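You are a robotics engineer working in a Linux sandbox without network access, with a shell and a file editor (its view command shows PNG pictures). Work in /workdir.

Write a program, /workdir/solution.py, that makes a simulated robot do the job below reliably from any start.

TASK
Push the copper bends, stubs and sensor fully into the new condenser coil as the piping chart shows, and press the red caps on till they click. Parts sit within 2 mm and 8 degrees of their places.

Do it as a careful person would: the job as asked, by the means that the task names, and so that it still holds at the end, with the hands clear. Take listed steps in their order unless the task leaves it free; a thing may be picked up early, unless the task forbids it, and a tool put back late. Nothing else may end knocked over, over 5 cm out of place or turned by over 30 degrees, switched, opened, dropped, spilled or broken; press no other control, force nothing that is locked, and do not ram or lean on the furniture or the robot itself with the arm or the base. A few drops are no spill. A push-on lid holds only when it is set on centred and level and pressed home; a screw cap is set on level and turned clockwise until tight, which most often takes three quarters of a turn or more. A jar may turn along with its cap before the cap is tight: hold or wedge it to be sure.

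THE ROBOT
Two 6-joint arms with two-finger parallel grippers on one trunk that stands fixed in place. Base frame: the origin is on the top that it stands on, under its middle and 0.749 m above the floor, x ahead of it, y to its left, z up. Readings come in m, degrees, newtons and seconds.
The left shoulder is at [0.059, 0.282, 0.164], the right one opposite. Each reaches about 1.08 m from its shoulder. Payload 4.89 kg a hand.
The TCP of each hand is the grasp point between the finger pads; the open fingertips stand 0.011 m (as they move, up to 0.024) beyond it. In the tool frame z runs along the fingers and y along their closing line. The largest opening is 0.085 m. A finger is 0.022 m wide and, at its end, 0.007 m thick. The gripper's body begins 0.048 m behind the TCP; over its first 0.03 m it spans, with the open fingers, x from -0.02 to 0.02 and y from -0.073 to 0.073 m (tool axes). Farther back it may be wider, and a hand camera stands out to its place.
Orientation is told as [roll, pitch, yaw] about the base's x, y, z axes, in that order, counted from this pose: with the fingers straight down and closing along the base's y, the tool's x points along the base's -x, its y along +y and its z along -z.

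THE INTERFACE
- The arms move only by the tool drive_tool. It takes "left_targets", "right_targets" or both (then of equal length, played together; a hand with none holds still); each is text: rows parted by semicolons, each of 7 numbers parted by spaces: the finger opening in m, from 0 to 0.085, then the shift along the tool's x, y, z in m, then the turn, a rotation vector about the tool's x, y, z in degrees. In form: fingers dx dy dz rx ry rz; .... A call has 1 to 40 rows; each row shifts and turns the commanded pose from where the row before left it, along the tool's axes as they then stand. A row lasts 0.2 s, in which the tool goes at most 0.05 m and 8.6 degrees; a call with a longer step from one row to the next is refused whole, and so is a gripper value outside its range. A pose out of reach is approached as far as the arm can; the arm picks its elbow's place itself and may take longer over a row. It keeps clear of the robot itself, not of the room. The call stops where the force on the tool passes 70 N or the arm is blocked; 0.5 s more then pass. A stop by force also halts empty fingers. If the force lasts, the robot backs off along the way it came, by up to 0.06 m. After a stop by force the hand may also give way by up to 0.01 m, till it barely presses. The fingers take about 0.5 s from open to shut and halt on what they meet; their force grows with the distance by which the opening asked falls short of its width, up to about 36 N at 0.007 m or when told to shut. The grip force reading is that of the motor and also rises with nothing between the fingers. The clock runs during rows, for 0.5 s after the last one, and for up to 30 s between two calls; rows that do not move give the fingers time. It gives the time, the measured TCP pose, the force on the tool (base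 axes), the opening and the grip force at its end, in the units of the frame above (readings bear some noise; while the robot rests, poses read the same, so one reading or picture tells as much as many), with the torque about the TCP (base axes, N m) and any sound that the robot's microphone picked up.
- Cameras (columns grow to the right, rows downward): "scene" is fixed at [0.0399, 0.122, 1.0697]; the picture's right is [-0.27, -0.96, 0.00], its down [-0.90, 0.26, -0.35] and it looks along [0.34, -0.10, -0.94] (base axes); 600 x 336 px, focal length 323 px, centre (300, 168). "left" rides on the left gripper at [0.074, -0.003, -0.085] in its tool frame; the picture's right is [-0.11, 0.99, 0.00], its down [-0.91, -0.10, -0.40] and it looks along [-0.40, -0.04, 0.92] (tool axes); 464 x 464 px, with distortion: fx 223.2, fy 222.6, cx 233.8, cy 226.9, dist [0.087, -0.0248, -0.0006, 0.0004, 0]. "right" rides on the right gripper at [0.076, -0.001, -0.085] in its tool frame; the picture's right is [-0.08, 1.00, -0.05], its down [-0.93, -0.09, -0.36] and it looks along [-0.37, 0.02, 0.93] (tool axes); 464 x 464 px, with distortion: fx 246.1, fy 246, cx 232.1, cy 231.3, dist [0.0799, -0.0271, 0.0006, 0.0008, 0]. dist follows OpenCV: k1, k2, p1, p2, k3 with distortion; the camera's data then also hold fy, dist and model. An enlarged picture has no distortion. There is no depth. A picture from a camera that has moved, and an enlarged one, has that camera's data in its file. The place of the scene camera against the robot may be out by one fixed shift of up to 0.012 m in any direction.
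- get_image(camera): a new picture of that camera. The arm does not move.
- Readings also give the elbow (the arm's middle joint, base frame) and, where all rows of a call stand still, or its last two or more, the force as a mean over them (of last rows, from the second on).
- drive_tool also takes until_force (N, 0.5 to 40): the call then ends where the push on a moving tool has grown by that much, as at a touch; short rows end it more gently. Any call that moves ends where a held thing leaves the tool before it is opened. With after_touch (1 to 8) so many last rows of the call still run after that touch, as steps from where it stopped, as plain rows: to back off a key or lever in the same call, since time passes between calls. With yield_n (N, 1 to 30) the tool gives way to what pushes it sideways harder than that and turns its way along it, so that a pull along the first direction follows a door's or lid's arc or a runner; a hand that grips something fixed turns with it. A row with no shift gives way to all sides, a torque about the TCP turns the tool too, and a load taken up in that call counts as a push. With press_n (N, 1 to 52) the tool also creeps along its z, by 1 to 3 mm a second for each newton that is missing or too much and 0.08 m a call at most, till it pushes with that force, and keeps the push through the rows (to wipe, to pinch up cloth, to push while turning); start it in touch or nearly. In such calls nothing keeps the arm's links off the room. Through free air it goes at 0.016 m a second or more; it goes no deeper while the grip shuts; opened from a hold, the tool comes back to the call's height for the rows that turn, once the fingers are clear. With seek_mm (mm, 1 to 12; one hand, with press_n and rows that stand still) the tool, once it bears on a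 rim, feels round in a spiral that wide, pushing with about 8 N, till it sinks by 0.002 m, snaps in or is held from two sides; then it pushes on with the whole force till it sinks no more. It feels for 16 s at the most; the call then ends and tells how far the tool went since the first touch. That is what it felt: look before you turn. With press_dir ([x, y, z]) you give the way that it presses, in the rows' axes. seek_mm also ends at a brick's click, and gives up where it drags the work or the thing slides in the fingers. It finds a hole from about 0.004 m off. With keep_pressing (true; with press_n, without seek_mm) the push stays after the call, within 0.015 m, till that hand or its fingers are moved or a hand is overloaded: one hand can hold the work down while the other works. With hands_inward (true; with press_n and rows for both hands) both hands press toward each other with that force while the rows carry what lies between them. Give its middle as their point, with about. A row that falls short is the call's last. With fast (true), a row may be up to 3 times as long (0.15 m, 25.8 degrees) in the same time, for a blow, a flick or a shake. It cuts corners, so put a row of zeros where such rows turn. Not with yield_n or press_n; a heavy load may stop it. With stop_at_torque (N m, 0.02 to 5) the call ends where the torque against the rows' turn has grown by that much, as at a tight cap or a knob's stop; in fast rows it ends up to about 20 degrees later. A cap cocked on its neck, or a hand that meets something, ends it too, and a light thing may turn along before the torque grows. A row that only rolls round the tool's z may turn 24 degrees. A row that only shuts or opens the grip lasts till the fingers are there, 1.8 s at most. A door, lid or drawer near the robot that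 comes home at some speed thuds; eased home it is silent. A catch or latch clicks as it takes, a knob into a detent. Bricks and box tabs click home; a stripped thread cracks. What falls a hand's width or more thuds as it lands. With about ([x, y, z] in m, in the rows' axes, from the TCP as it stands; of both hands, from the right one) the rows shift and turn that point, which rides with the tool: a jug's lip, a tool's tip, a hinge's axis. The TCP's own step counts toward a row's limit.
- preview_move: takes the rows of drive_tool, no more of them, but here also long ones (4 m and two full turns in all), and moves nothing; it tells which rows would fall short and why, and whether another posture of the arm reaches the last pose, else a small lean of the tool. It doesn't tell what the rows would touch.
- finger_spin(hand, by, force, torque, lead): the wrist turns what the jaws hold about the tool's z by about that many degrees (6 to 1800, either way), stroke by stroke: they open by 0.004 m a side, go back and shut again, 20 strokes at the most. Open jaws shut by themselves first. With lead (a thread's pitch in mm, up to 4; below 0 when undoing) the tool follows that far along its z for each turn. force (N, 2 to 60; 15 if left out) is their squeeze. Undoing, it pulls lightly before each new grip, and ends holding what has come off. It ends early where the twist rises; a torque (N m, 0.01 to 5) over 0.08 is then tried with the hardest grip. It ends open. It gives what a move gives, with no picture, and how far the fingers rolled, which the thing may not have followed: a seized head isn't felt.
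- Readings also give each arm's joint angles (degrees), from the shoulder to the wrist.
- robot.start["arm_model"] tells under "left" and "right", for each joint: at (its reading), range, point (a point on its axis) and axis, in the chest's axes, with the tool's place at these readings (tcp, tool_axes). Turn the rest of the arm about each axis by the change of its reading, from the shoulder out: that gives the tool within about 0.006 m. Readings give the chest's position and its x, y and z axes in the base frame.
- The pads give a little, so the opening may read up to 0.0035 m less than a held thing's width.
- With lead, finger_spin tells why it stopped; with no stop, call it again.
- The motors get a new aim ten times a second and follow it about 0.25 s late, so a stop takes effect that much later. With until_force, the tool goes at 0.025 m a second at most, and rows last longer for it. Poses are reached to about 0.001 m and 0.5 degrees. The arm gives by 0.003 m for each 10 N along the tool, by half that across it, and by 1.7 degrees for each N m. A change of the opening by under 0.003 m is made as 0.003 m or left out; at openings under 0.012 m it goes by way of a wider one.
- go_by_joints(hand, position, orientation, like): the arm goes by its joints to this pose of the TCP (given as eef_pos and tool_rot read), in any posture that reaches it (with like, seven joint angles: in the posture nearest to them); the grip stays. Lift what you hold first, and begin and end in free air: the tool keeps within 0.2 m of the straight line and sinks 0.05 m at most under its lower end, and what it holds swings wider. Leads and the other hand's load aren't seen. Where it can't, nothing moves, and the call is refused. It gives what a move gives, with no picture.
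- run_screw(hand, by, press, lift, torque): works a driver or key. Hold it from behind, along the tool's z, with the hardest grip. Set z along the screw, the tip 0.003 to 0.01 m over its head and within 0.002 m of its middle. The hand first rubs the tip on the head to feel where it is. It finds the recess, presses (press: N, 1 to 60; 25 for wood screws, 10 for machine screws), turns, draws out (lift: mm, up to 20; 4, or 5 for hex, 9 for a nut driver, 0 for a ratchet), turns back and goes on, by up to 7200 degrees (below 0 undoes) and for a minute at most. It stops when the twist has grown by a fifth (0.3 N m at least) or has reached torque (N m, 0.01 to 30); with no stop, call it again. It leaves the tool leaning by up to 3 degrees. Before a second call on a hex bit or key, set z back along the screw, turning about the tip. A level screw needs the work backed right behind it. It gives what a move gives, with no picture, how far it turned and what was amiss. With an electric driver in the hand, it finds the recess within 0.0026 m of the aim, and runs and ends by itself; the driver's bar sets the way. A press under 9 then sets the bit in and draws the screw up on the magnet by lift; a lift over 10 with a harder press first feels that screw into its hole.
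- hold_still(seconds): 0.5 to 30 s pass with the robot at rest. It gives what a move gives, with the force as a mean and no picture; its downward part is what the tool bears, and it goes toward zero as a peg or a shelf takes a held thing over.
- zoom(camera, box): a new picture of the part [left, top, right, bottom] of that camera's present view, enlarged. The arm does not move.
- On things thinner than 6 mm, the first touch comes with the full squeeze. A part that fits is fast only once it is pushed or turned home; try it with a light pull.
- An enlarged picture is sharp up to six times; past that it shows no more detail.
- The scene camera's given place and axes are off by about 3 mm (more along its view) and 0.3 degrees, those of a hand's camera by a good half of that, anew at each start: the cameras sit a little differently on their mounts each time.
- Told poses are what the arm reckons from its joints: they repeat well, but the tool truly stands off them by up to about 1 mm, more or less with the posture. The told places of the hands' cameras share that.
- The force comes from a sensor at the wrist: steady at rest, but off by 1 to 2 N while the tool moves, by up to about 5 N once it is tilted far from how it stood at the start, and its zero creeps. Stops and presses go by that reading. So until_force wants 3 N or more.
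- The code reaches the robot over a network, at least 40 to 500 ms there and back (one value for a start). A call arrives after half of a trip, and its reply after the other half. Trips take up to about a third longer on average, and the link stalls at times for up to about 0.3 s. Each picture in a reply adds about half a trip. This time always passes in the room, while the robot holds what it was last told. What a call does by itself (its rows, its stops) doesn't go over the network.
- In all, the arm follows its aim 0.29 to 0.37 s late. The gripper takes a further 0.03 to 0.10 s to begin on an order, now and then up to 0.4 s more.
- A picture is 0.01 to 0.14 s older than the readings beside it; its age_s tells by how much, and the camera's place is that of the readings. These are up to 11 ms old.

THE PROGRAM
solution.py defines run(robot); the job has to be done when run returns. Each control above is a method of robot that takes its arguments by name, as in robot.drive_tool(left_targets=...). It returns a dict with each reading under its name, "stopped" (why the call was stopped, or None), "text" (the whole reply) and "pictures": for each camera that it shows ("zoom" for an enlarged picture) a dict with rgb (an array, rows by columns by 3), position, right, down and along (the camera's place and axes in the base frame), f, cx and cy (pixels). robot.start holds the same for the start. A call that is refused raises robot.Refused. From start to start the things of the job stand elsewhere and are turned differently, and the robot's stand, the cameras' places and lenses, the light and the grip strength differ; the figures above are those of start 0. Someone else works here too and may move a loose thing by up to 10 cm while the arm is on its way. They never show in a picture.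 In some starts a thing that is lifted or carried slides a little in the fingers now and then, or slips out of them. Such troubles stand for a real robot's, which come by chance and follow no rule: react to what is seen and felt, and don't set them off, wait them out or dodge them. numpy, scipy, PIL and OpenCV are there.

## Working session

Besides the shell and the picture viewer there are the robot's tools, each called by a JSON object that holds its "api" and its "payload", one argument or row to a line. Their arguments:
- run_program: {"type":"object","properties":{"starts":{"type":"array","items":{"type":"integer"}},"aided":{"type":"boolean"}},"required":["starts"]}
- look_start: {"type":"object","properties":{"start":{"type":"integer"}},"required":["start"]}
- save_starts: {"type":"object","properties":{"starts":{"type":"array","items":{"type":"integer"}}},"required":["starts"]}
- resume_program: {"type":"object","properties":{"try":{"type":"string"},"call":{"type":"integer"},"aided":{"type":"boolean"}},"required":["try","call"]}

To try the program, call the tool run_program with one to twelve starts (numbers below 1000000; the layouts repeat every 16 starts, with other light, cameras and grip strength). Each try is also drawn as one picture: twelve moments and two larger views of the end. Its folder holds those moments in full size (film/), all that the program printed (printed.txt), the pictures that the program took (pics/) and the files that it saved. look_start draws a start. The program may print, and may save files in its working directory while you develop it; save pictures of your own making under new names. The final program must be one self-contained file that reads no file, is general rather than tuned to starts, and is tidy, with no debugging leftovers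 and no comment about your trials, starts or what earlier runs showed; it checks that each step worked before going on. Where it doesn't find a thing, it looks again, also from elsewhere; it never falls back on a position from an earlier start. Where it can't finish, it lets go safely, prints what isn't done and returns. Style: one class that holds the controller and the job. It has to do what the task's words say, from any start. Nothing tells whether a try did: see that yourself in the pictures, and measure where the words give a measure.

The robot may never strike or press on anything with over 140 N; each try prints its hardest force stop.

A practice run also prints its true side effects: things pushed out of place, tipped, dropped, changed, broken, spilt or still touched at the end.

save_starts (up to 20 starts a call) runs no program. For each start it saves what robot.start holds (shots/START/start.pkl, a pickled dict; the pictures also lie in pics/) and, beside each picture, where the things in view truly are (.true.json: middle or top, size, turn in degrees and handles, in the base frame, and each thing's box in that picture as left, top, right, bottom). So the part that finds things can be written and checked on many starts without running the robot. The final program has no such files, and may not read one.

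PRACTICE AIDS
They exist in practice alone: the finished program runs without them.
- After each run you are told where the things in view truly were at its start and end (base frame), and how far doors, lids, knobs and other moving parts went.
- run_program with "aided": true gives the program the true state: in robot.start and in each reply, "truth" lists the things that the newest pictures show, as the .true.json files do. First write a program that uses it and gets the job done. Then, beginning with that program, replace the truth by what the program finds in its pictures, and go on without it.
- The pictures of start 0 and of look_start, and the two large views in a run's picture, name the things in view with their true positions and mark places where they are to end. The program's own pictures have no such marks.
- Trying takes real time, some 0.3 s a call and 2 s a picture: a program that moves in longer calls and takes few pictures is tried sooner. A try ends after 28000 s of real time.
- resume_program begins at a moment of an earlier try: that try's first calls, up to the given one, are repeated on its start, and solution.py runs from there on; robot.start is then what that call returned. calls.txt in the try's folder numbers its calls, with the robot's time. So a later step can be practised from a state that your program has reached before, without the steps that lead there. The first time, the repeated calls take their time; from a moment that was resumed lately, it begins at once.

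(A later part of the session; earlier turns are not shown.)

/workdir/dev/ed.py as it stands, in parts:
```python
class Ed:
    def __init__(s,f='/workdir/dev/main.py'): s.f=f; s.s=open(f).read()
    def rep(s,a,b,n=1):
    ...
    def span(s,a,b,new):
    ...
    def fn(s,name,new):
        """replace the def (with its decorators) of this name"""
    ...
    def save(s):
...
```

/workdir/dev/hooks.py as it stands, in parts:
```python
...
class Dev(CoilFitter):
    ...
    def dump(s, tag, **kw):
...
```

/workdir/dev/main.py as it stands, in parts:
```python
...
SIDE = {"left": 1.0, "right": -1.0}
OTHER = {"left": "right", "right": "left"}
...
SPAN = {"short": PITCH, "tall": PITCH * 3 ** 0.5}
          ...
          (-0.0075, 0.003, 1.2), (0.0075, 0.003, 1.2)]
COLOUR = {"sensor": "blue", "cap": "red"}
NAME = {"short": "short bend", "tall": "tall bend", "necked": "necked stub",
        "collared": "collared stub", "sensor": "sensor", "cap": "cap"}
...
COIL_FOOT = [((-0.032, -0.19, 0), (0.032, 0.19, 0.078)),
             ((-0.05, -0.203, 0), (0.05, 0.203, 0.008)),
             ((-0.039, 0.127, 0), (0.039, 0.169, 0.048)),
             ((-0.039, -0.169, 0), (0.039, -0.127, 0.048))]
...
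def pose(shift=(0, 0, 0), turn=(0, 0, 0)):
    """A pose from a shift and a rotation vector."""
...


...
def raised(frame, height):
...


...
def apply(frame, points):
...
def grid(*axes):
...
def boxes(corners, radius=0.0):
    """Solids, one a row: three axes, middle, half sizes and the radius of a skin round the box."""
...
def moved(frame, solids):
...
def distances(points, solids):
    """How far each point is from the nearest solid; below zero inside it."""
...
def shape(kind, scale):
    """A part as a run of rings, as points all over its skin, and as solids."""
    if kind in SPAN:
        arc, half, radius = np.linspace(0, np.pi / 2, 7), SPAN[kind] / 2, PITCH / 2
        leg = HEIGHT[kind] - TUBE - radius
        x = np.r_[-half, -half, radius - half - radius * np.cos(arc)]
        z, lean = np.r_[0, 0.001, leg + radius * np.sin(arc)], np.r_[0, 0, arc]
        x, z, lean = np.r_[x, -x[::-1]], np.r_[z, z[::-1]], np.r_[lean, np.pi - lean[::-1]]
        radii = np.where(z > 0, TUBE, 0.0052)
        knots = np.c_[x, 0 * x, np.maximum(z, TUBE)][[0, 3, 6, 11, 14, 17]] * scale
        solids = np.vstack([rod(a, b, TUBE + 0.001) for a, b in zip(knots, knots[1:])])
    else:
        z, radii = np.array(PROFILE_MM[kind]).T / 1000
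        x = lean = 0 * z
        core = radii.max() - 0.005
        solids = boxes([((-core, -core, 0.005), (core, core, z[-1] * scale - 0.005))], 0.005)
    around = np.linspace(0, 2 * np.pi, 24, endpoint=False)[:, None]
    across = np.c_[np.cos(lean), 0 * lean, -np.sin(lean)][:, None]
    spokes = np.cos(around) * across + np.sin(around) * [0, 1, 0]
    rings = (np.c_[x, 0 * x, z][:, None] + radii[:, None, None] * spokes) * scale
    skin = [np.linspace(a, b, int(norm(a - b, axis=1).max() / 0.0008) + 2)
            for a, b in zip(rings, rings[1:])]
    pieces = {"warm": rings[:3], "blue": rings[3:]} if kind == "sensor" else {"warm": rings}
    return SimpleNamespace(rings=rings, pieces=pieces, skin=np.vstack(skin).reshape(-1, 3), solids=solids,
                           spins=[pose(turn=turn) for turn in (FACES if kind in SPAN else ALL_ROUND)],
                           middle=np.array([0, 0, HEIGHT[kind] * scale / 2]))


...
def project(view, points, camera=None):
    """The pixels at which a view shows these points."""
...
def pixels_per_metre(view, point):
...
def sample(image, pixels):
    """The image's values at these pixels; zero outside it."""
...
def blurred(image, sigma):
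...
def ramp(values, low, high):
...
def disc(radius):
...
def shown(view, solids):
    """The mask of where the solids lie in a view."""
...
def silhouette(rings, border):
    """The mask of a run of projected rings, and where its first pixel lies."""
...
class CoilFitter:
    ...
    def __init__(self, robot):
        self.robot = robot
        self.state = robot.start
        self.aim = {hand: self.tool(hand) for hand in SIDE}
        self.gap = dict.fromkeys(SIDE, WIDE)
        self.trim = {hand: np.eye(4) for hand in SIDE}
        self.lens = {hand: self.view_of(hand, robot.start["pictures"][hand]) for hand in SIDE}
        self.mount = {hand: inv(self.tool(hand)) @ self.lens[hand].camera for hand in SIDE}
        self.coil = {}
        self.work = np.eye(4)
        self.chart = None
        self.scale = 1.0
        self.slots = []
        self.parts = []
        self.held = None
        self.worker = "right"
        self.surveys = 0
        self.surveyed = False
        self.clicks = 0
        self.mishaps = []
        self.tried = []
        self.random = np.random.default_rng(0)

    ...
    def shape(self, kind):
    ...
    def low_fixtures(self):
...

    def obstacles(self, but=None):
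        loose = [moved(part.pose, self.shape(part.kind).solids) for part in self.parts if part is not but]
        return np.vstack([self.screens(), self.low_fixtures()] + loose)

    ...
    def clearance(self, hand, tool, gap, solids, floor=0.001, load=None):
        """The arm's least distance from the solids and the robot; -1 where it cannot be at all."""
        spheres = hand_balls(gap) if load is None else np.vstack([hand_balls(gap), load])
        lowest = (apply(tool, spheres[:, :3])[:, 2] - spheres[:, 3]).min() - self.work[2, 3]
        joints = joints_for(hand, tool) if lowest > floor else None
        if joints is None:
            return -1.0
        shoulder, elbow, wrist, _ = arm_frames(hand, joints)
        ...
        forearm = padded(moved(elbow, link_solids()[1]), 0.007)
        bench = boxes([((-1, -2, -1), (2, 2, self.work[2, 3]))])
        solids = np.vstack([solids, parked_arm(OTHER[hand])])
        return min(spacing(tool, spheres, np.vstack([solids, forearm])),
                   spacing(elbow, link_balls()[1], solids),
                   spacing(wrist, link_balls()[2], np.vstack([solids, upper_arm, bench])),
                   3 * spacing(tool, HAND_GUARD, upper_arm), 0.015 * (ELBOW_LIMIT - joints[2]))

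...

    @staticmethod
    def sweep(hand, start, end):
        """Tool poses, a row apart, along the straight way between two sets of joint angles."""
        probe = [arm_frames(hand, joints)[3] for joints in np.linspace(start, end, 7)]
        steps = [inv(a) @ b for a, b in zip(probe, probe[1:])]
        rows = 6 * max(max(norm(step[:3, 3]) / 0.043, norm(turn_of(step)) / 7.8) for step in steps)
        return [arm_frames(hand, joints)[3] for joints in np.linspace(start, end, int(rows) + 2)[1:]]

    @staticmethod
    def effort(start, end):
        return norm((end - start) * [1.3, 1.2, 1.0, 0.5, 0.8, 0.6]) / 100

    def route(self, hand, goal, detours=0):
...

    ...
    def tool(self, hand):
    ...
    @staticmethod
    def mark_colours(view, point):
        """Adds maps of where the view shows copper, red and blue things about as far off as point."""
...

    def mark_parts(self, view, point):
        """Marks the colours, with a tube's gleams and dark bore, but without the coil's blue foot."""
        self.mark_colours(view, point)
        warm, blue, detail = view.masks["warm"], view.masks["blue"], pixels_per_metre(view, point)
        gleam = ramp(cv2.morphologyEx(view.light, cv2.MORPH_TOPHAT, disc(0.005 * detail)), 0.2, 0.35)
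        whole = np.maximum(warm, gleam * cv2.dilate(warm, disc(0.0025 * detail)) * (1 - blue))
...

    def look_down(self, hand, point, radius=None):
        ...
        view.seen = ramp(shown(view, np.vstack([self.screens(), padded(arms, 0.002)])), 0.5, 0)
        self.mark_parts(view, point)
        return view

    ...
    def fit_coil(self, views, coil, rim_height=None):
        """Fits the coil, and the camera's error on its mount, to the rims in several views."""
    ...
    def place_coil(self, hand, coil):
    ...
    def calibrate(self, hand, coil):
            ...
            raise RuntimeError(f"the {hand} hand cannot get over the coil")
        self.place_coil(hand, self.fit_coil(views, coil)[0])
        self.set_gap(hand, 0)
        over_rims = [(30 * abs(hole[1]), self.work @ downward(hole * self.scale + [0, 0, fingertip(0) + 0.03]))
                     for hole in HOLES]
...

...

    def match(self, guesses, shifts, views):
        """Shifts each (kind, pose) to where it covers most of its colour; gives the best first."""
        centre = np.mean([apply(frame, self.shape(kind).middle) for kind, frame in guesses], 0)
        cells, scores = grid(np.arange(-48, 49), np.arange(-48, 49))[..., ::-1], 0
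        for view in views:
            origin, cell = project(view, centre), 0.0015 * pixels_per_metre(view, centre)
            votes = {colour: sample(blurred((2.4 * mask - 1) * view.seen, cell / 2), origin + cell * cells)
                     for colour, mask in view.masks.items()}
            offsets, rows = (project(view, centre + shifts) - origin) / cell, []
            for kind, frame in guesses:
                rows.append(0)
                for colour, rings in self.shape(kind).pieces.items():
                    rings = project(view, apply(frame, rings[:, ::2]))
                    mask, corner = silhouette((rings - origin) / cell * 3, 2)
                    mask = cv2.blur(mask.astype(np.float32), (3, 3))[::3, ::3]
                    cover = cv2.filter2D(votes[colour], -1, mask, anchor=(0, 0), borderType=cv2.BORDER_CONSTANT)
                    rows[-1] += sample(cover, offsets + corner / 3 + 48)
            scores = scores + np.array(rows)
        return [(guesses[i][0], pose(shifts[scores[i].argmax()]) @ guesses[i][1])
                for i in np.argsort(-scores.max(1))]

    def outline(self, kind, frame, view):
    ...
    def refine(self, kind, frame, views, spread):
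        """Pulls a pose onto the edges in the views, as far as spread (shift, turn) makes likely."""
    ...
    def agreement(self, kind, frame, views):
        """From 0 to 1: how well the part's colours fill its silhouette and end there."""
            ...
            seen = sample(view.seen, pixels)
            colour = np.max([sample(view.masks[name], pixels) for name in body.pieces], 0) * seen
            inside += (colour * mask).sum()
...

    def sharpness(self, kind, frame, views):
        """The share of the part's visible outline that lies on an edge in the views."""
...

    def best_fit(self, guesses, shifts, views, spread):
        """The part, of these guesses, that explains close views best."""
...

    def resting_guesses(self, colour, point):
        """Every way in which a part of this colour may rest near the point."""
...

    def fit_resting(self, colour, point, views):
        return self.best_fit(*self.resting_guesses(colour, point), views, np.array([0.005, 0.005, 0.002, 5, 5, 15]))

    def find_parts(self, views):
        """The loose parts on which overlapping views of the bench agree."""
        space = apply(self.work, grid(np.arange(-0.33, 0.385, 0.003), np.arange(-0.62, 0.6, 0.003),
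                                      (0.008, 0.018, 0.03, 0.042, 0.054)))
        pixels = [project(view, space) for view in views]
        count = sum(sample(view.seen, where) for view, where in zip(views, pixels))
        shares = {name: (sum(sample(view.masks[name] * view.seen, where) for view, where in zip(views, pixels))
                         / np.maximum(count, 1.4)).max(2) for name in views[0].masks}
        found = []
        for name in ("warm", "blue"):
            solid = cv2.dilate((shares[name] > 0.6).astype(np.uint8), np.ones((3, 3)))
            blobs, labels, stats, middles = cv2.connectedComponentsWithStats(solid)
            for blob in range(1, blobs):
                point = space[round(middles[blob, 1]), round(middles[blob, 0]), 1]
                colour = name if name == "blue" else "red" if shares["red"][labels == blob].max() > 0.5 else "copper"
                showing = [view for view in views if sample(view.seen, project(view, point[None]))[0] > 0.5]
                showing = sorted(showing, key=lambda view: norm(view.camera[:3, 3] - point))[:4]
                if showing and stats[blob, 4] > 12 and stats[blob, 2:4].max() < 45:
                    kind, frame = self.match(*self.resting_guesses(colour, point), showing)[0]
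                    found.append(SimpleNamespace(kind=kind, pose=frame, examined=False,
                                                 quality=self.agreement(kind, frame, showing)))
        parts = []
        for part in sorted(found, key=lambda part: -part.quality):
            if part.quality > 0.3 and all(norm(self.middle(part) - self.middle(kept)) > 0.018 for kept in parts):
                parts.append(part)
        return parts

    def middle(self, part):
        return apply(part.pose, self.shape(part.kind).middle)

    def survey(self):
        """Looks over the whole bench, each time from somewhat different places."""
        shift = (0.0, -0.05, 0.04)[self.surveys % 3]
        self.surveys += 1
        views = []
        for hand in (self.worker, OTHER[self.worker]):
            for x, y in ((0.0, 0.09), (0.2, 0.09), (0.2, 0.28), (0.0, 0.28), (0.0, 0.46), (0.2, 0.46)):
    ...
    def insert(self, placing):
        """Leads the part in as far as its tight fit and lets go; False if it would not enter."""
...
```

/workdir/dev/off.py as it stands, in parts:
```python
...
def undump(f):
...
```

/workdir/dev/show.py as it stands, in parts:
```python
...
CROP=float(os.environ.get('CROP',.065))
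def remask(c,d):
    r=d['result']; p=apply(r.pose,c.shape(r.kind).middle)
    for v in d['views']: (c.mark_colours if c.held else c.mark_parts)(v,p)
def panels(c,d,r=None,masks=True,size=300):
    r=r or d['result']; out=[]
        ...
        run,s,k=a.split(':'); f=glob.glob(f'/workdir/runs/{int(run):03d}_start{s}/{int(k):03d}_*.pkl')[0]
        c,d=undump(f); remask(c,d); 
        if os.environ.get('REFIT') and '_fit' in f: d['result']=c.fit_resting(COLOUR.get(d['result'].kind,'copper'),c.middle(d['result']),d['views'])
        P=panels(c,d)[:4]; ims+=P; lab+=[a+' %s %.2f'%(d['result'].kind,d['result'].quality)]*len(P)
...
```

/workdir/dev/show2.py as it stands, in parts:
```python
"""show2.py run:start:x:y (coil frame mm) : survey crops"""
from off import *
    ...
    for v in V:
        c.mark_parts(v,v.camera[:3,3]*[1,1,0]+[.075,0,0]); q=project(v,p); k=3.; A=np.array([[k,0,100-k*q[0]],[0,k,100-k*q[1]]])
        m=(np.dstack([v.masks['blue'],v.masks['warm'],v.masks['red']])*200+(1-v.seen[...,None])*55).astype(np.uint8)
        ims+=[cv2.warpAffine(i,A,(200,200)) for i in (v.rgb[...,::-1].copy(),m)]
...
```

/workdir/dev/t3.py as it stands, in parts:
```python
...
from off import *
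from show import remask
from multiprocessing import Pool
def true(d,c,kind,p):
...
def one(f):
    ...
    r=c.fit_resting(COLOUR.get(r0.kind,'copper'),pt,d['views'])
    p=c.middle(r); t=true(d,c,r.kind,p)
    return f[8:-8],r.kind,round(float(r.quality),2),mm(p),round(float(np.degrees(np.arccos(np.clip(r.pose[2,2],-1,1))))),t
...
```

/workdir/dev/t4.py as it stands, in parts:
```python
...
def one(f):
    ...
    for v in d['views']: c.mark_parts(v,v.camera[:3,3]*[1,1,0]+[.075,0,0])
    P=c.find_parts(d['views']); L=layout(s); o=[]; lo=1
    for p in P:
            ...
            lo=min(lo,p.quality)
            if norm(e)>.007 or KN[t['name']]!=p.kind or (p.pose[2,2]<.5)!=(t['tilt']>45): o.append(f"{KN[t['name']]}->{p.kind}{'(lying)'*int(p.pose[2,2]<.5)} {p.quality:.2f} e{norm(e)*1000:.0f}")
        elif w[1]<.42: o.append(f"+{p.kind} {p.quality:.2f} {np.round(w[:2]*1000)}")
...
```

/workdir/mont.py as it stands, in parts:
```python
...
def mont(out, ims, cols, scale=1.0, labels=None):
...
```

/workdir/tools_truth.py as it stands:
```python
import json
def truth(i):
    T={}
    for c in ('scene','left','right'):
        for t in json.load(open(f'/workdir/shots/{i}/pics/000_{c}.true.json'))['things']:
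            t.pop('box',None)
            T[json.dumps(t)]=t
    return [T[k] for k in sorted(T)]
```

```bash
cd /workdir/dev; cp main.py main_v3.py; (time python3 t3.py '014_*' '012_*' > /tmp/t3_old.txt) 2>&1 | grep real; tail -9 /tmp/t3_old.txt; wc -l /tmp/t3_old.txt
cat > /tmp/e.py <<'E'
import sys; sys.path.insert(0,'/workdir/dev')
from ed import Ed
e=Ed()
e.rep('COLOUR = {"sensor": "blue", "cap": "red"}\n','')
e.rep('''    pieces = {"warm": rings[:3], "blue": rings[3:]} if kind == "sensor" else {"warm": rings}
''','''    pieces = {"sensor": {"copper": rings[:3], "blue": rings[3:]},
              "cap": {"red": rings}}.get(kind, {"copper": rings})
''')
e.rep('''        self.trim = {hand: np.eye(4) for hand in SIDE}
''','''        self.trim = {hand: np.eye(4) for hand in SIDE}
        self.wood = {}
''')
e.fn('mark_colours','''    @staticmethod
    def mark_colours(view, point, backdrop):
        """Maps copper, red and blue things about as far off as the point. Warmth is red over green."""
        detail = pixels_per_metre(view, point)
        log = np.log(blurred(view.rgb, 0.7 if detail < 1500 else 1.2) + 8)
        view.warmth, yellow, view.light = log[..., 0] - log[..., 1], log[..., 1] - log[..., 2], log.mean(2)
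        window = np.ones((int(0.012 * detail) * 2 + 1,) * 2, np.uint8)
        view.ground = np.maximum(cv2.morphologyEx(cv2.medianBlur(view.warmth, 5), cv2.MORPH_OPEN, window), backdrop)
        view.warm = ramp(view.warmth - view.ground, 0.07, 0.19)
        view.red = ramp(view.warmth - 1.5 * yellow, 0.1, 0.35)
        view.blue = ramp(-view.warmth - yellow, 0.05, 0.35)
''')
e.fn('mark_parts','''    def mark_parts(self, view, point, backdrop):
        """Marks the colours, with a tube's gleams and dark bore, but without the coil's blue foot."""
        self.mark_colours(view, point, backdrop)
        detail = pixels_per_metre(view, point)

        def shaped(image, operation, radius):
            return cv2.morphologyEx(image, operation, disc(radius * detail))

        core = shaped(ramp(view.warm, 0.3, 1), cv2.MORPH_OPEN, 0.0005)
        gleam = ramp(shaped(shaped(view.light, cv2.MORPH_OPEN, 0.0005), cv2.MORPH_TOPHAT, 0.005), 0.2, 0.35)
        gleam *= shaped(core, cv2.MORPH_DILATE, 0.0025) * (1 - view.blue)
        added = np.maximum(shaped(np.maximum(core, gleam), cv2.MORPH_CLOSE, 0.0045) - view.warm, 0)
        view.warm += added
        view.warmth += added * np.maximum(view.ground + 0.2 - view.warmth, 0)
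        view.red = shaped(view.red, cv2.MORPH_DILATE, 0.0007)
        plate = shown(view, moved(self.work, boxes(np.array(COIL_FOOT) * self.scale, 0.004))) > 0
        tint = blurred(view.rgb[..., 2], 1) - blurred(view.rgb[..., 0], 1)
        paint = tint[plate & (view.blue * view.seen > 0.5)]
        if len(paint):
            view.blue[plate] *= ramp(tint[plate] / np.percentile(paint, 70), 1.3, 1.7)

    @staticmethod
    def colour_map(view, colour):
        """How much each pixel looks like this colour; copper and red may pass for each other."""
        if colour == "blue":
            return view.blue
        return view.warm * (0.6 + 0.4 * (view.red if colour == "red" else 1 - view.red))

    def bench_warmth(self, views):
        """The warmth of the bench's wood as the camera of these views shows it."""
        spots = apply(self.work, grid((-0.1, -0.08, 0.08, 0.1, 0.12), np.linspace(-0.2, 0.2, 41), 0))
        colours = np.vstack([sample(blurred(view.rgb, 2), project(view, spots)) for view in views])
        log = np.log(colours[colours[..., 0] > 50] + 8)
        return np.median(log[:, 0] - log[:, 1])
''')
e.rep('self.mark_parts(view, point)\n','self.mark_parts(view, point, self.wood[hand])\n')
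e.rep('''        self.place_coil(hand, self.fit_coil(views, coil)[0])
''','''        self.place_coil(hand, self.fit_coil(views, coil)[0])
        self.wood[hand] = self.bench_warmth(views)
''')
e.rep('''        self.mark_colours(view, point)
        coloured = np.clip(sum(view.masks.values()), 0, 1)
''','''        self.mark_colours(view, point, min(self.wood[OTHER[hand]], 0.15))
        coloured = np.maximum(view.warm, view.blue)
''')
e.rep('''sample(view.masks[name], pixels) for name in body.pieces''','''sample(self.colour_map(view, name), pixels) for name in body.pieces''')
e.fn('stances','''    def laid(self, kind, rotation):
        """The pose of a part so turned that touches the ground, its middle above the origin."""
        frame = rotation @ pose(-self.shape(kind).middle)
        return raised(frame, -apply(frame, self.shape(kind).rings)[..., 2].min())

    def stances(self, kind, step=15):
        """The poses in which a part can stand or lie on the bench."""
        turns = [(0, yaw) for yaw in range(0, 180 if kind in SPAN else 1, step)]
        turns += [(90, yaw) for yaw in range(0, 360, step)]
        return [self.laid(kind, pose(turn=(0, 0, yaw)) @ pose(turn=(tilt, 0, 0))) for tilt, yaw in turns]
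''')
e.fn('match','''    def match(self, guesses, shifts, views):
        """For each group of shifts, the three shifted (kind, pose) that cover most of their colour."""
        centre = np.mean([apply(frame, self.shape(kind).middle) for kind, frame in guesses], 0)
        cells, scores = grid(np.arange(-48, 49), np.arange(-48, 49))[..., ::-1], 0
        for view in views:
            origin, cell = project(view, centre), 0.0015 * pixels_per_metre(view, centre)
            votes = {colour: sample(blurred((2.4 * self.colour_map(view, colour) - 1) * view.seen, cell / 2),
                                    origin + cell * cells) for colour in ("copper", "red", "blue")}
            offsets, rows = (project(view, centre + shifts) - origin) / cell, []
            for kind, frame in guesses:
                rows.append(0)
                for colour, rings in self.shape(kind).pieces.items():
                    rings = project(view, apply(frame, rings[:, ::2]))
                    mask, corner = silhouette((rings - origin) / cell * 3, 2)
                    mask = cv2.blur(mask.astype(np.float32), (3, 3))[::3, ::3]
                    cover = cv2.filter2D(votes[colour], -1, mask, anchor=(0, 0), borderType=cv2.BORDER_CONSTANT)
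                    rows[-1] += sample(cover, offsets + corner / 3 + 48)
            scores = scores + np.array(rows)
        return [(guesses[i][0], pose(group[table[i].argmax()]) @ guesses[i][1])
                for group, table in zip(shifts, scores.swapaxes(0, 1)) for i in np.argsort(-table.max(1))[:3]]
''')
e.fn('best_fit','''    def fits(self, guesses, shifts, views, spread):
        """The likeliest of these guesses, each refined and rated by how well it explains close views."""
        found = []
        for kind, frame in self.match(guesses, shifts, views):
            frame = self.refine(kind, frame, views, np.array(spread))
            quality = math.sqrt(self.agreement(kind, frame, views) * self.sharpness(kind, frame, views))
            found.append(SimpleNamespace(kind=kind, pose=frame, quality=quality))
        return found
''')
e.fn('resting_guesses','''    def resting_guesses(self, point, leaning=False):
        """The ways in which any part may rest near the point, and its shifts at several heights."""
        foot, near = pose((*point[:2], self.work[2, 3])), np.arange(-0.021, 0.022, 0.0015)
        guesses = [(kind, foot @ stance) for kind in HEIGHT for stance in self.stances(kind)]
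        if leaning:
            turns = Rotation.from_quat(self.random.normal(size=(500, 4))).as_rotvec(degrees=True)
            guesses = [(kind, foot @ self.laid(kind, pose(turn=turn)))
                       for kind in HEIGHT for turn in (turns if kind in SPAN else turns[:150])]
        return guesses, grid(near, near, (0, 0.004, 0.008, 0.016)).reshape(-1, 4, 3).swapaxes(0, 1)
''')
e.fn('fit_resting','''    def fit_resting(self, point, views):
        """The part that close views show at the point; rather one that rests on something."""
        supports = np.vstack([self.low_fixtures(), self.bench()])

        def merit(fit):
            afloat = abs(distances(apply(fit.pose, self.shape(fit.kind).skin), supports).min())
            return fit.quality - 0.12 * ramp(afloat, 0.0012, 0.004) - 3 * norm((self.middle(fit) - point)[:2])

        found = []
        for leaning in (False, True):
            if max(map(merit, found), default=0) < 0.7:
                found += self.fits(*self.resting_guesses(point, leaning), views,
                                   (0.005, 0.005, 0.002, 5 + 10 * leaning, 5 + 10 * leaning, 15))
        return max(found, key=merit)
''')
e.fn('find_parts','''    def find_parts(self, views):
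        """The loose parts on which overlapping views of the bench agree, taken off them one by one."""
        space = apply(self.work, grid(np.arange(-0.33, 0.385, 0.003), np.arange(-0.62, 0.6, 0.003),
                                      (0.008, 0.018, 0.03, 0.042, 0.054)))
        pixels = [project(view, space) for view in views]
        count = np.maximum(sum(sample(view.seen, where) for view, where in zip(views, pixels)), 1.4)
        parts = []
        for _ in range(3):
            votes = sum(sample(np.maximum(view.warm, view.blue) * view.seen, where) for view, where in zip(views, pixels))
            solid = cv2.dilate(((votes / count).max(2) > 0.6).astype(np.uint8), np.ones((3, 3)))
            _, _, stats, middles = cv2.connectedComponentsWithStats(solid)
            for column, row in middles[(stats[:, 4] > 12) & (stats[:, 2:4].max(1) < 60)]:
                part = self.sight(space[round(row), round(column), 1], views)
                if part and all(norm(self.middle(part) - self.middle(other)) > 0.014 for other in parts):
                    parts.append(part)
                    for view in views:
                        self.rub_out(part, view)
        return parts

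    def sight(self, point, views):
        """The part that the nearest of these distant views show at the point, or None."""
        views = [view for view in views if sample(view.seen, project(view, point[None]))[0] > 0.5]
        views = sorted(views, key=lambda view: norm(view.camera[:3, 3] - point))[:4]
        if not views:
            return None
        guesses, shifts = self.resting_guesses(point)
        kind, frame = self.match(guesses, shifts.reshape(1, -1, 3), views)[0]
        quality = self.agreement(kind, frame, views)
        return SimpleNamespace(kind=kind, pose=frame, quality=quality, examined=False) if quality > 0.3 else None

    def rub_out(self, part, view):
        rings = np.round(project(view, apply(part.pose, self.shape(part.kind).rings))).astype(np.int32)
        for image, i in itertools.product((view.warm, view.blue), range(len(rings) - 1)):
            hull = cv2.convexHull(rings[i:i + 2].reshape(-1, 2))
            cv2.polylines(cv2.fillConvexPoly(image, hull, 0), [hull], True, 0, 3)
''')
e.rep('''    def obstacles(self, but=None):''','''    def bench(self):
        return boxes([((-1, -2, -1), (2, 2, self.work[2, 3]))])

    def obstacles(self, but=None):''')
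e.rep('''        bench = boxes([((-1, -2, -1), (2, 2, self.work[2, 3]))])
''','')
e.rep("upper_arm, bench])","upper_arm, self.bench()])")
e.save()
E
python3 /tmp/e.py
cat >> off.py <<'E'
_W={}
def woods(f):
    dd=os.path.dirname(f)
    if dd not in _W:
        if os.path.exists(dd+'/wood.json'): _W[dd]=json.load(open(dd+'/wood.json'))
        else:
            L=[undump(g) for g in sorted(glob.glob(dd+'/*_coil.pkl'))]; L=[(c,d) for c,d in L if d['rim'] is not None]
            _W[dd]={h:float(c.bench_warmth(d['views'])) for h,(c,d) in zip(('right','left'),L)}; json.dump(_W[dd],open(dd+'/wood.json','w'))
    return _W[dd]
def load(f):
    """undump with the colours marked"""
    c,d=undump(f); c.random=np.random.default_rng(0)
    if not getattr(c,'wood',None): c.wood=woods(f)
    if '_survey' in f:
        for v in d['views']: c.mark_parts(v,v.camera[:3,3]*[1,1,0]+[.075,0,0],c.wood[min(SIDE,key=lambda h:abs(c.lens[h].focal[0]-v.focal[0]))])
    elif '_held' in f:
        for v in d['views']: c.mark_colours(v,np.array([0,0,.03]),min(c.wood[OTHER[c.worker]],.15))
    elif '_fit' in f:
        if 'point' not in d: d['point']=np.mean([apply(fr,c.shape(k).middle) for k,fr in d['guesses']],0)
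        h=min(SIDE,key=lambda h:norm((c.tool(h)@c.mount[h]-d['views'][-1].camera)[:3,3]))
        for v in d['views']: c.mark_parts(v,d['point'],c.wood[h])
    return c,d
E
python3 - <<'E'
from ed import Ed
e=Ed('t3.py'); e.rep("from show import remask\n",""); e.span("    c,d=undump(f); remask","    p=c.middle(r)","    c,d=load(f); r=c.fit_resting(d['point'],d['views'])\n"); e.save()
e=Ed('t4.py'); e.span("c,d=undump(f)","    P=c.find","c,d=load(f)\n"); e.save()
e=Ed('show.py'); e.span("def remask","def panels",""); e.rep("c,d=undump(f); remask(c,d); ","c,d=load(f)"); e.rep("COLOUR.get(d['result'].kind,'copper'),c.middle(d['result'])","d['point']"); e.rep("v.masks['blue'],v.masks['warm'],v.masks['red']","v.blue,v.warm,v.red*v.warm"); e.save()
e=Ed('show2.py'); e.rep("undump(","load("); e.rep("c.mark_parts(v,v.camera[:3,3]*[1,1,0]+[.075,0,0]); ",""); e.rep("v.masks['blue'],v.masks['warm'],v.masks['red']","v.blue,v.warm,v.red*v.warm"); e.save()
E
```

```text
real	2m10.070s
collared 48 [0.53 0.63 0.82 0.87 0.95]
necked 53 [0.74 0.79 0.86 0.91 0.94]
none cap 46 [0.    0.315 0.42  0.93  0.94 ]
none collared 1 [0.31 0.31 0.31 0.31 0.31]
none necked 7 [0.27  0.282 0.3   0.33  0.36 ]
none sensor 14 [0.33 0.34 0.39 0.4  0.45]
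sensor 41 [0.67 0.79 0.82 0.86 0.91]
short 297 [0.74 0.88 0.94 0.96 0.96]
tall 72 [0.67 0.83 0.92 0.96 0.97]
31 /tmp/t3_old.txt
```

```bash
cd /workdir/dev; (time python3 t4.py '014_*' '012_*') 2>&1 | cut -c1-330 | grep -v -e ^user -e ^sys -e '^$'
```

```text
13: n21/17 lo 0.60 +sensor 0.40 [ -27. -191.]
14: n24/16 lo 0.53 +sensor 0.52 [ -31. -193.]; +collared 0.66 [ 42. -52.]
16: n22/17 lo 0.68 +sensor 0.43 [ -33. -194.]; collared->necked 0.68 e5; MISS sensor [57. 76.]
17: n21/17 lo 0.67 cap->cap(lying) 0.81 e2; cap->cap(lying) 0.79 e2; collared->collared 0.70 e9; +tall 0.45 [ 248. -346.]; MISS necked [ 224. -363.]; MISS short [ 267. -342.]
18: n23/16 lo 0.68 cap->cap(lying) 0.82 e1; +sensor 0.53 [-124. -179.]; cap->cap(lying) 0.77 e0; +collared 0.46 [ 364. -181.]
20: n22/17 lo 0.57 
21: n20/16 lo 0.56 short->short 0.81 e17; +sensor 0.67 [-111.  145.]; cap->cap(lying) 0.67 e4; cap->cap 0.68 e8; collared->necked 0.68 e5
22: n20/17 lo 0.51 +tall 0.52 [-114. -244.]; collared->necked 0.70 e4; MISS short [-118. -266.]; MISS short [-103. -220.]
23: n21/17 lo 0.57 
26: n21/17 lo 0.50 collared->necked 0.57 e5; collared->necked 0.58 e6
27: n21/16 lo 0.59 +cap 0.75 [  83. -132.]; collared->necked 0.65 e5; collared->necked 0.68 e5
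31: n21/17 lo 0.55 +necked 0.59 [ 46. 278.]; +necked 0.48 [ 45. 331.]; MISS tall [ 45. 304.]
1: n20/17 lo 0.57 collared->necked 0.61 e4; +tall 0.43 [ 248. -346.]; MISS necked [ 225. -364.]; MISS short [ 268. -343.]
12: n20/17 lo 0.41 
2: n23/16 lo 0.65 +sensor 0.66 [-124. -178.]; +necked 0.64 [  43. -330.]; +necked 0.52 [  44. -279.]; collared->necked 0.69 e5; collared->necked 0.69 e5; MISS tall [  44. -305.]
4: n21/17 lo 0.45 collared->necked 0.61 e5; short->necked(lying) 0.45 e12; +sensor 0.36 [ -26. -209.]; short->necked(lying) 0.51 e5; +sensor 0.32 [  30. -210.]; collared->necked 0.50 e1
5: n21/16 lo 0.67 +sensor 0.35 [-220. -472.]; +sensor 0.60 [-109.  142.]; cap->cap(lying) 0.70 e4; cap->cap 0.68 e7
6: n23/17 lo 0.49 cap->cap(lying) 0.78 e4; cap->cap(lying) 0.78 e4; collared->necked 0.67 e4
7: n22/17 lo 0.57 collared->necked 0.57 e5; collared->necked 0.62 e6
8: n20/17 lo 0.56 
real	2m23.740s
```

```bash
cd /workdir/dev; python3 show2.py 14:31:45:304 14:16:57:76 14:16:-33:-194 14:26:130:183; cat ../runs/014_start{31,16,26}/wood.json
```

```text
{"right": 0.10384917259216309, "left": 0.01853322982788086}{"right": 0.011432409286499023, "left": 0.053032875061035156}{"right": 0.16853833198547363, "left": 0.15385103225708008}
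```

View /workdir/pics/a.png

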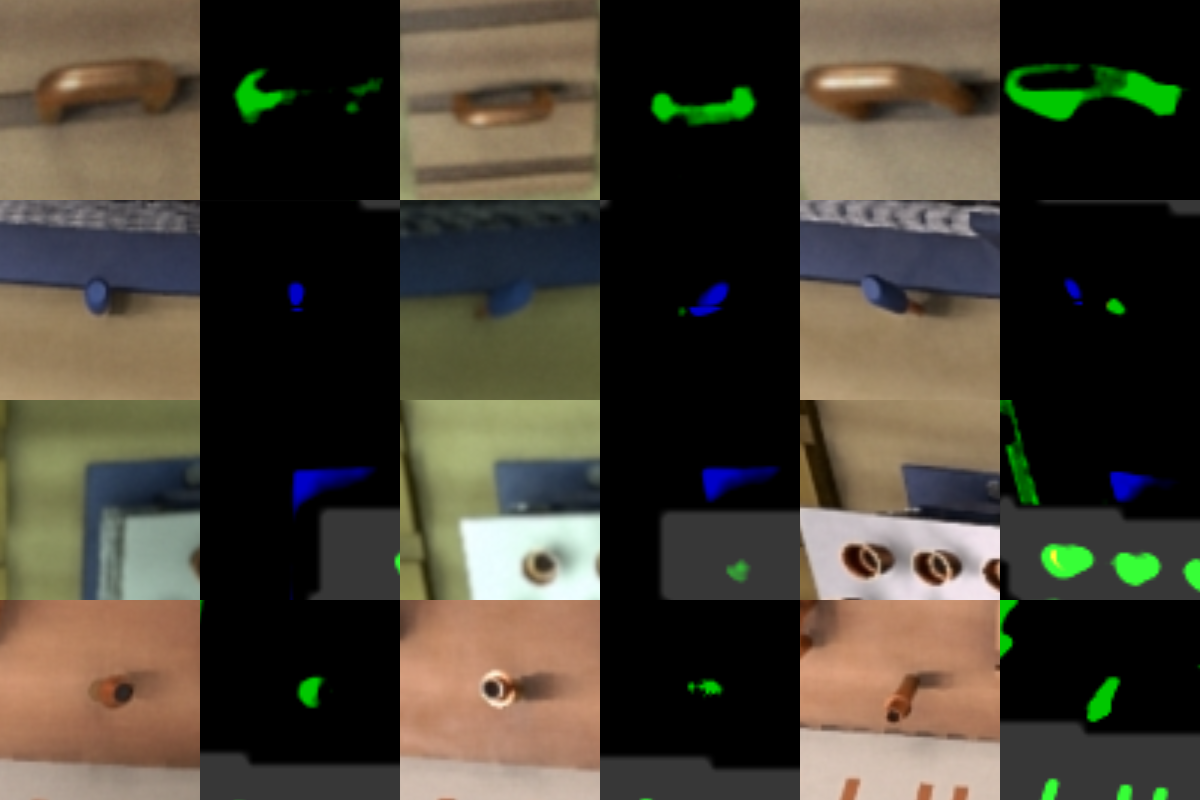

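```bash
cd /workdir/dev; cat > /tmp/e.py <<'E'
import sys; sys.path.insert(0,'/workdir/dev')
from ed import Ed
e=Ed()
e.rep("np.array(COIL_FOOT) * self.scale, 0.004)","np.array(COIL_FOOT) * self.scale, 0.002)")
e.rep("colours[colours[..., 0] > 50]","colours[colours[..., 0] > 1.1 * colours[..., 2] + 15]")
e.rep("view.ground, 0.07, 0.19)","view.ground, 0.04, 0.14)")
e.rep("def resting_guesses(self, point, leaning=False):","def resting_guesses(self, point, reach, leaning=False):")
e.rep("np.arange(-0.021, 0.022, 0.0015)","np.arange(-reach, reach, 0.0015)")
e.rep("self.resting_guesses(point, leaning)","self.resting_guesses(point, 0.03, leaning)")
e.rep("self.resting_guesses(point)","self.resting_guesses(point, 0.036)")
e.rep("grid(np.arange(-48, 49), np.arange(-48, 49))","grid(np.arange(-54, 55), np.arange(-54, 55))")
e.rep("corner / 3 + 48","corner / 3 + 54")
e.save()
E
python3 /tmp/e.py; rm ../runs/*/wood.json; sed -i "s/if norm(e)>.007 or KN\[t\['name'\]\]!=p.kind or (p.pose\[2,2\]<.5)!=(t\['tilt'\]>45):/if norm(e)>.007 or KN[t['name']]!=p.kind or (p.kind!='cap' and (p.pose[2,2]<.5)!=(t['tilt']>45)):/" t4.py;  (time python3 t4.py '014_*' '012_*') 2>&1 | cut -c1-330 | grep -v -e ^user -e ^sys -e '^$'; cat ../runs/014_start{31,16,26}/wood.json
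```

```text
13: n21/17 lo 0.64 +sensor 0.43 [ -41. -172.]
14: n23/16 lo 0.60 +sensor 0.37 [ -42. -201.]; +collared 0.67 [ 42. -52.]
16: n21/17 lo 0.68 +sensor 0.43 [ -31. -195.]; MISS sensor [57. 76.]
17: n22/17 lo 0.56 short->short 0.61 e10
18: n26/16 lo 0.56 +sensor 0.54 [-124. -179.]; +necked 0.42 [-76.  37.]; short->necked 0.56 e14; +tall 0.59 [ 389. -166.]; +collared 0.70 [ 370. -112.]; +necked 0.40 [ 382. -207.]
20: n22/17 lo 0.64 
21: n21/16 lo 0.64 short->short 0.83 e17; +sensor 0.68 [-111.  145.]; cap->cap 0.64 e8; collared->necked 0.72 e5
22: n19/17 lo 0.53 +tall 0.56 [-115. -243.]; MISS short [-118. -266.]; MISS short [-103. -220.]
23: n22/17 lo 0.58 
26: n24/17 lo 0.35 +sensor 0.32 [-193. -468.]; collared->necked 0.35 e6; tall->tall(lying) 0.36 e19; +necked 0.50 [  56. -163.]; tall->necked 0.35 e11; short->necked(lying) 0.60 e13; collared->necked 0.62 e5
27: n21/16 lo 0.60 +cap 0.73 [  83. -132.]
31: n20/17 lo 0.54 tall->tall 0.54 e9
1: n21/17 lo 0.57 short->short 0.63 e9
12: n19/17 lo 0.65 MISS sensor [ 69. 151.]
2: n22/16 lo 0.63 +sensor 0.67 [-124. -178.]
4: n23/17 lo 0.49 +sensor 0.40 [ -25. -211.]; +sensor 0.34 [  41. -201.]; collared->necked 0.57 e1
5: n21/16 lo 0.62 +necked 0.49 [-196. -471.]; short->collared(lying) 0.77 e11; +sensor 0.60 [-109.  142.]; cap->cap(lying) 0.62 e8
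6: n22/17 lo 0.52 cap->cap(lying) 0.62 e9
7: n22/17 lo 0.64 collared->necked 0.67 e6
8: n20/17 lo 0.58 
real	2m51.151s
{"right": 0.10384941101074219, "left": 0.019052505493164062}{"right": 0.011651039123535156, "left": 0.05334901809692383}{"right": 0.1686081886291504, "left": 0.15385103225708008}
```

```bash
cd /workdir/dev; python3 - <<'E'
from off import *
L=[undump(g) for g in sorted(glob.glob('../runs/014_start26/*_coil.pkl'))]; L=[(c,d) for c,d in L if d['rim'] is not None]
ims=[cv2.resize(v.rgb[...,::-1],(200,200)) for c,d in L[:1] for v in d['views']]
print([round(float(c.bench_warmth([v])),2) for c,d in L for v in d['views']])
c,d=undump(sorted(glob.glob('../runs/014_start26/*_survey.pkl'))[0])
print([round(float(c.bench_warmth([v])),2) for v in d['views']])
ims+=[cv2.resize(v.rgb[...,::-1],(200,200)) for v in d['views'][6:]]
mont('../pics/b.png',ims,6)
E
python3 show2.py 12:12:69:151 14:22:-110:-243; python3 -c "
import cv2,numpy as np
cv2.imwrite('../pics/a.png',np.vstack([cv2.imread('../pics/b.png'),cv2.imread('../pics/a.png')]))"
```

```text
[0.16, 0.16, 0.18, 0.18, 0.17, 0.17, 0.17, 0.17, 0.15, 0.15, 0.15, 0.15]
[0.32, 0.31, 0.31, 0.31, 0.31, 0.32, 0.36, 0.36, 0.36, 0.36, 0.35, 0.35]
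```

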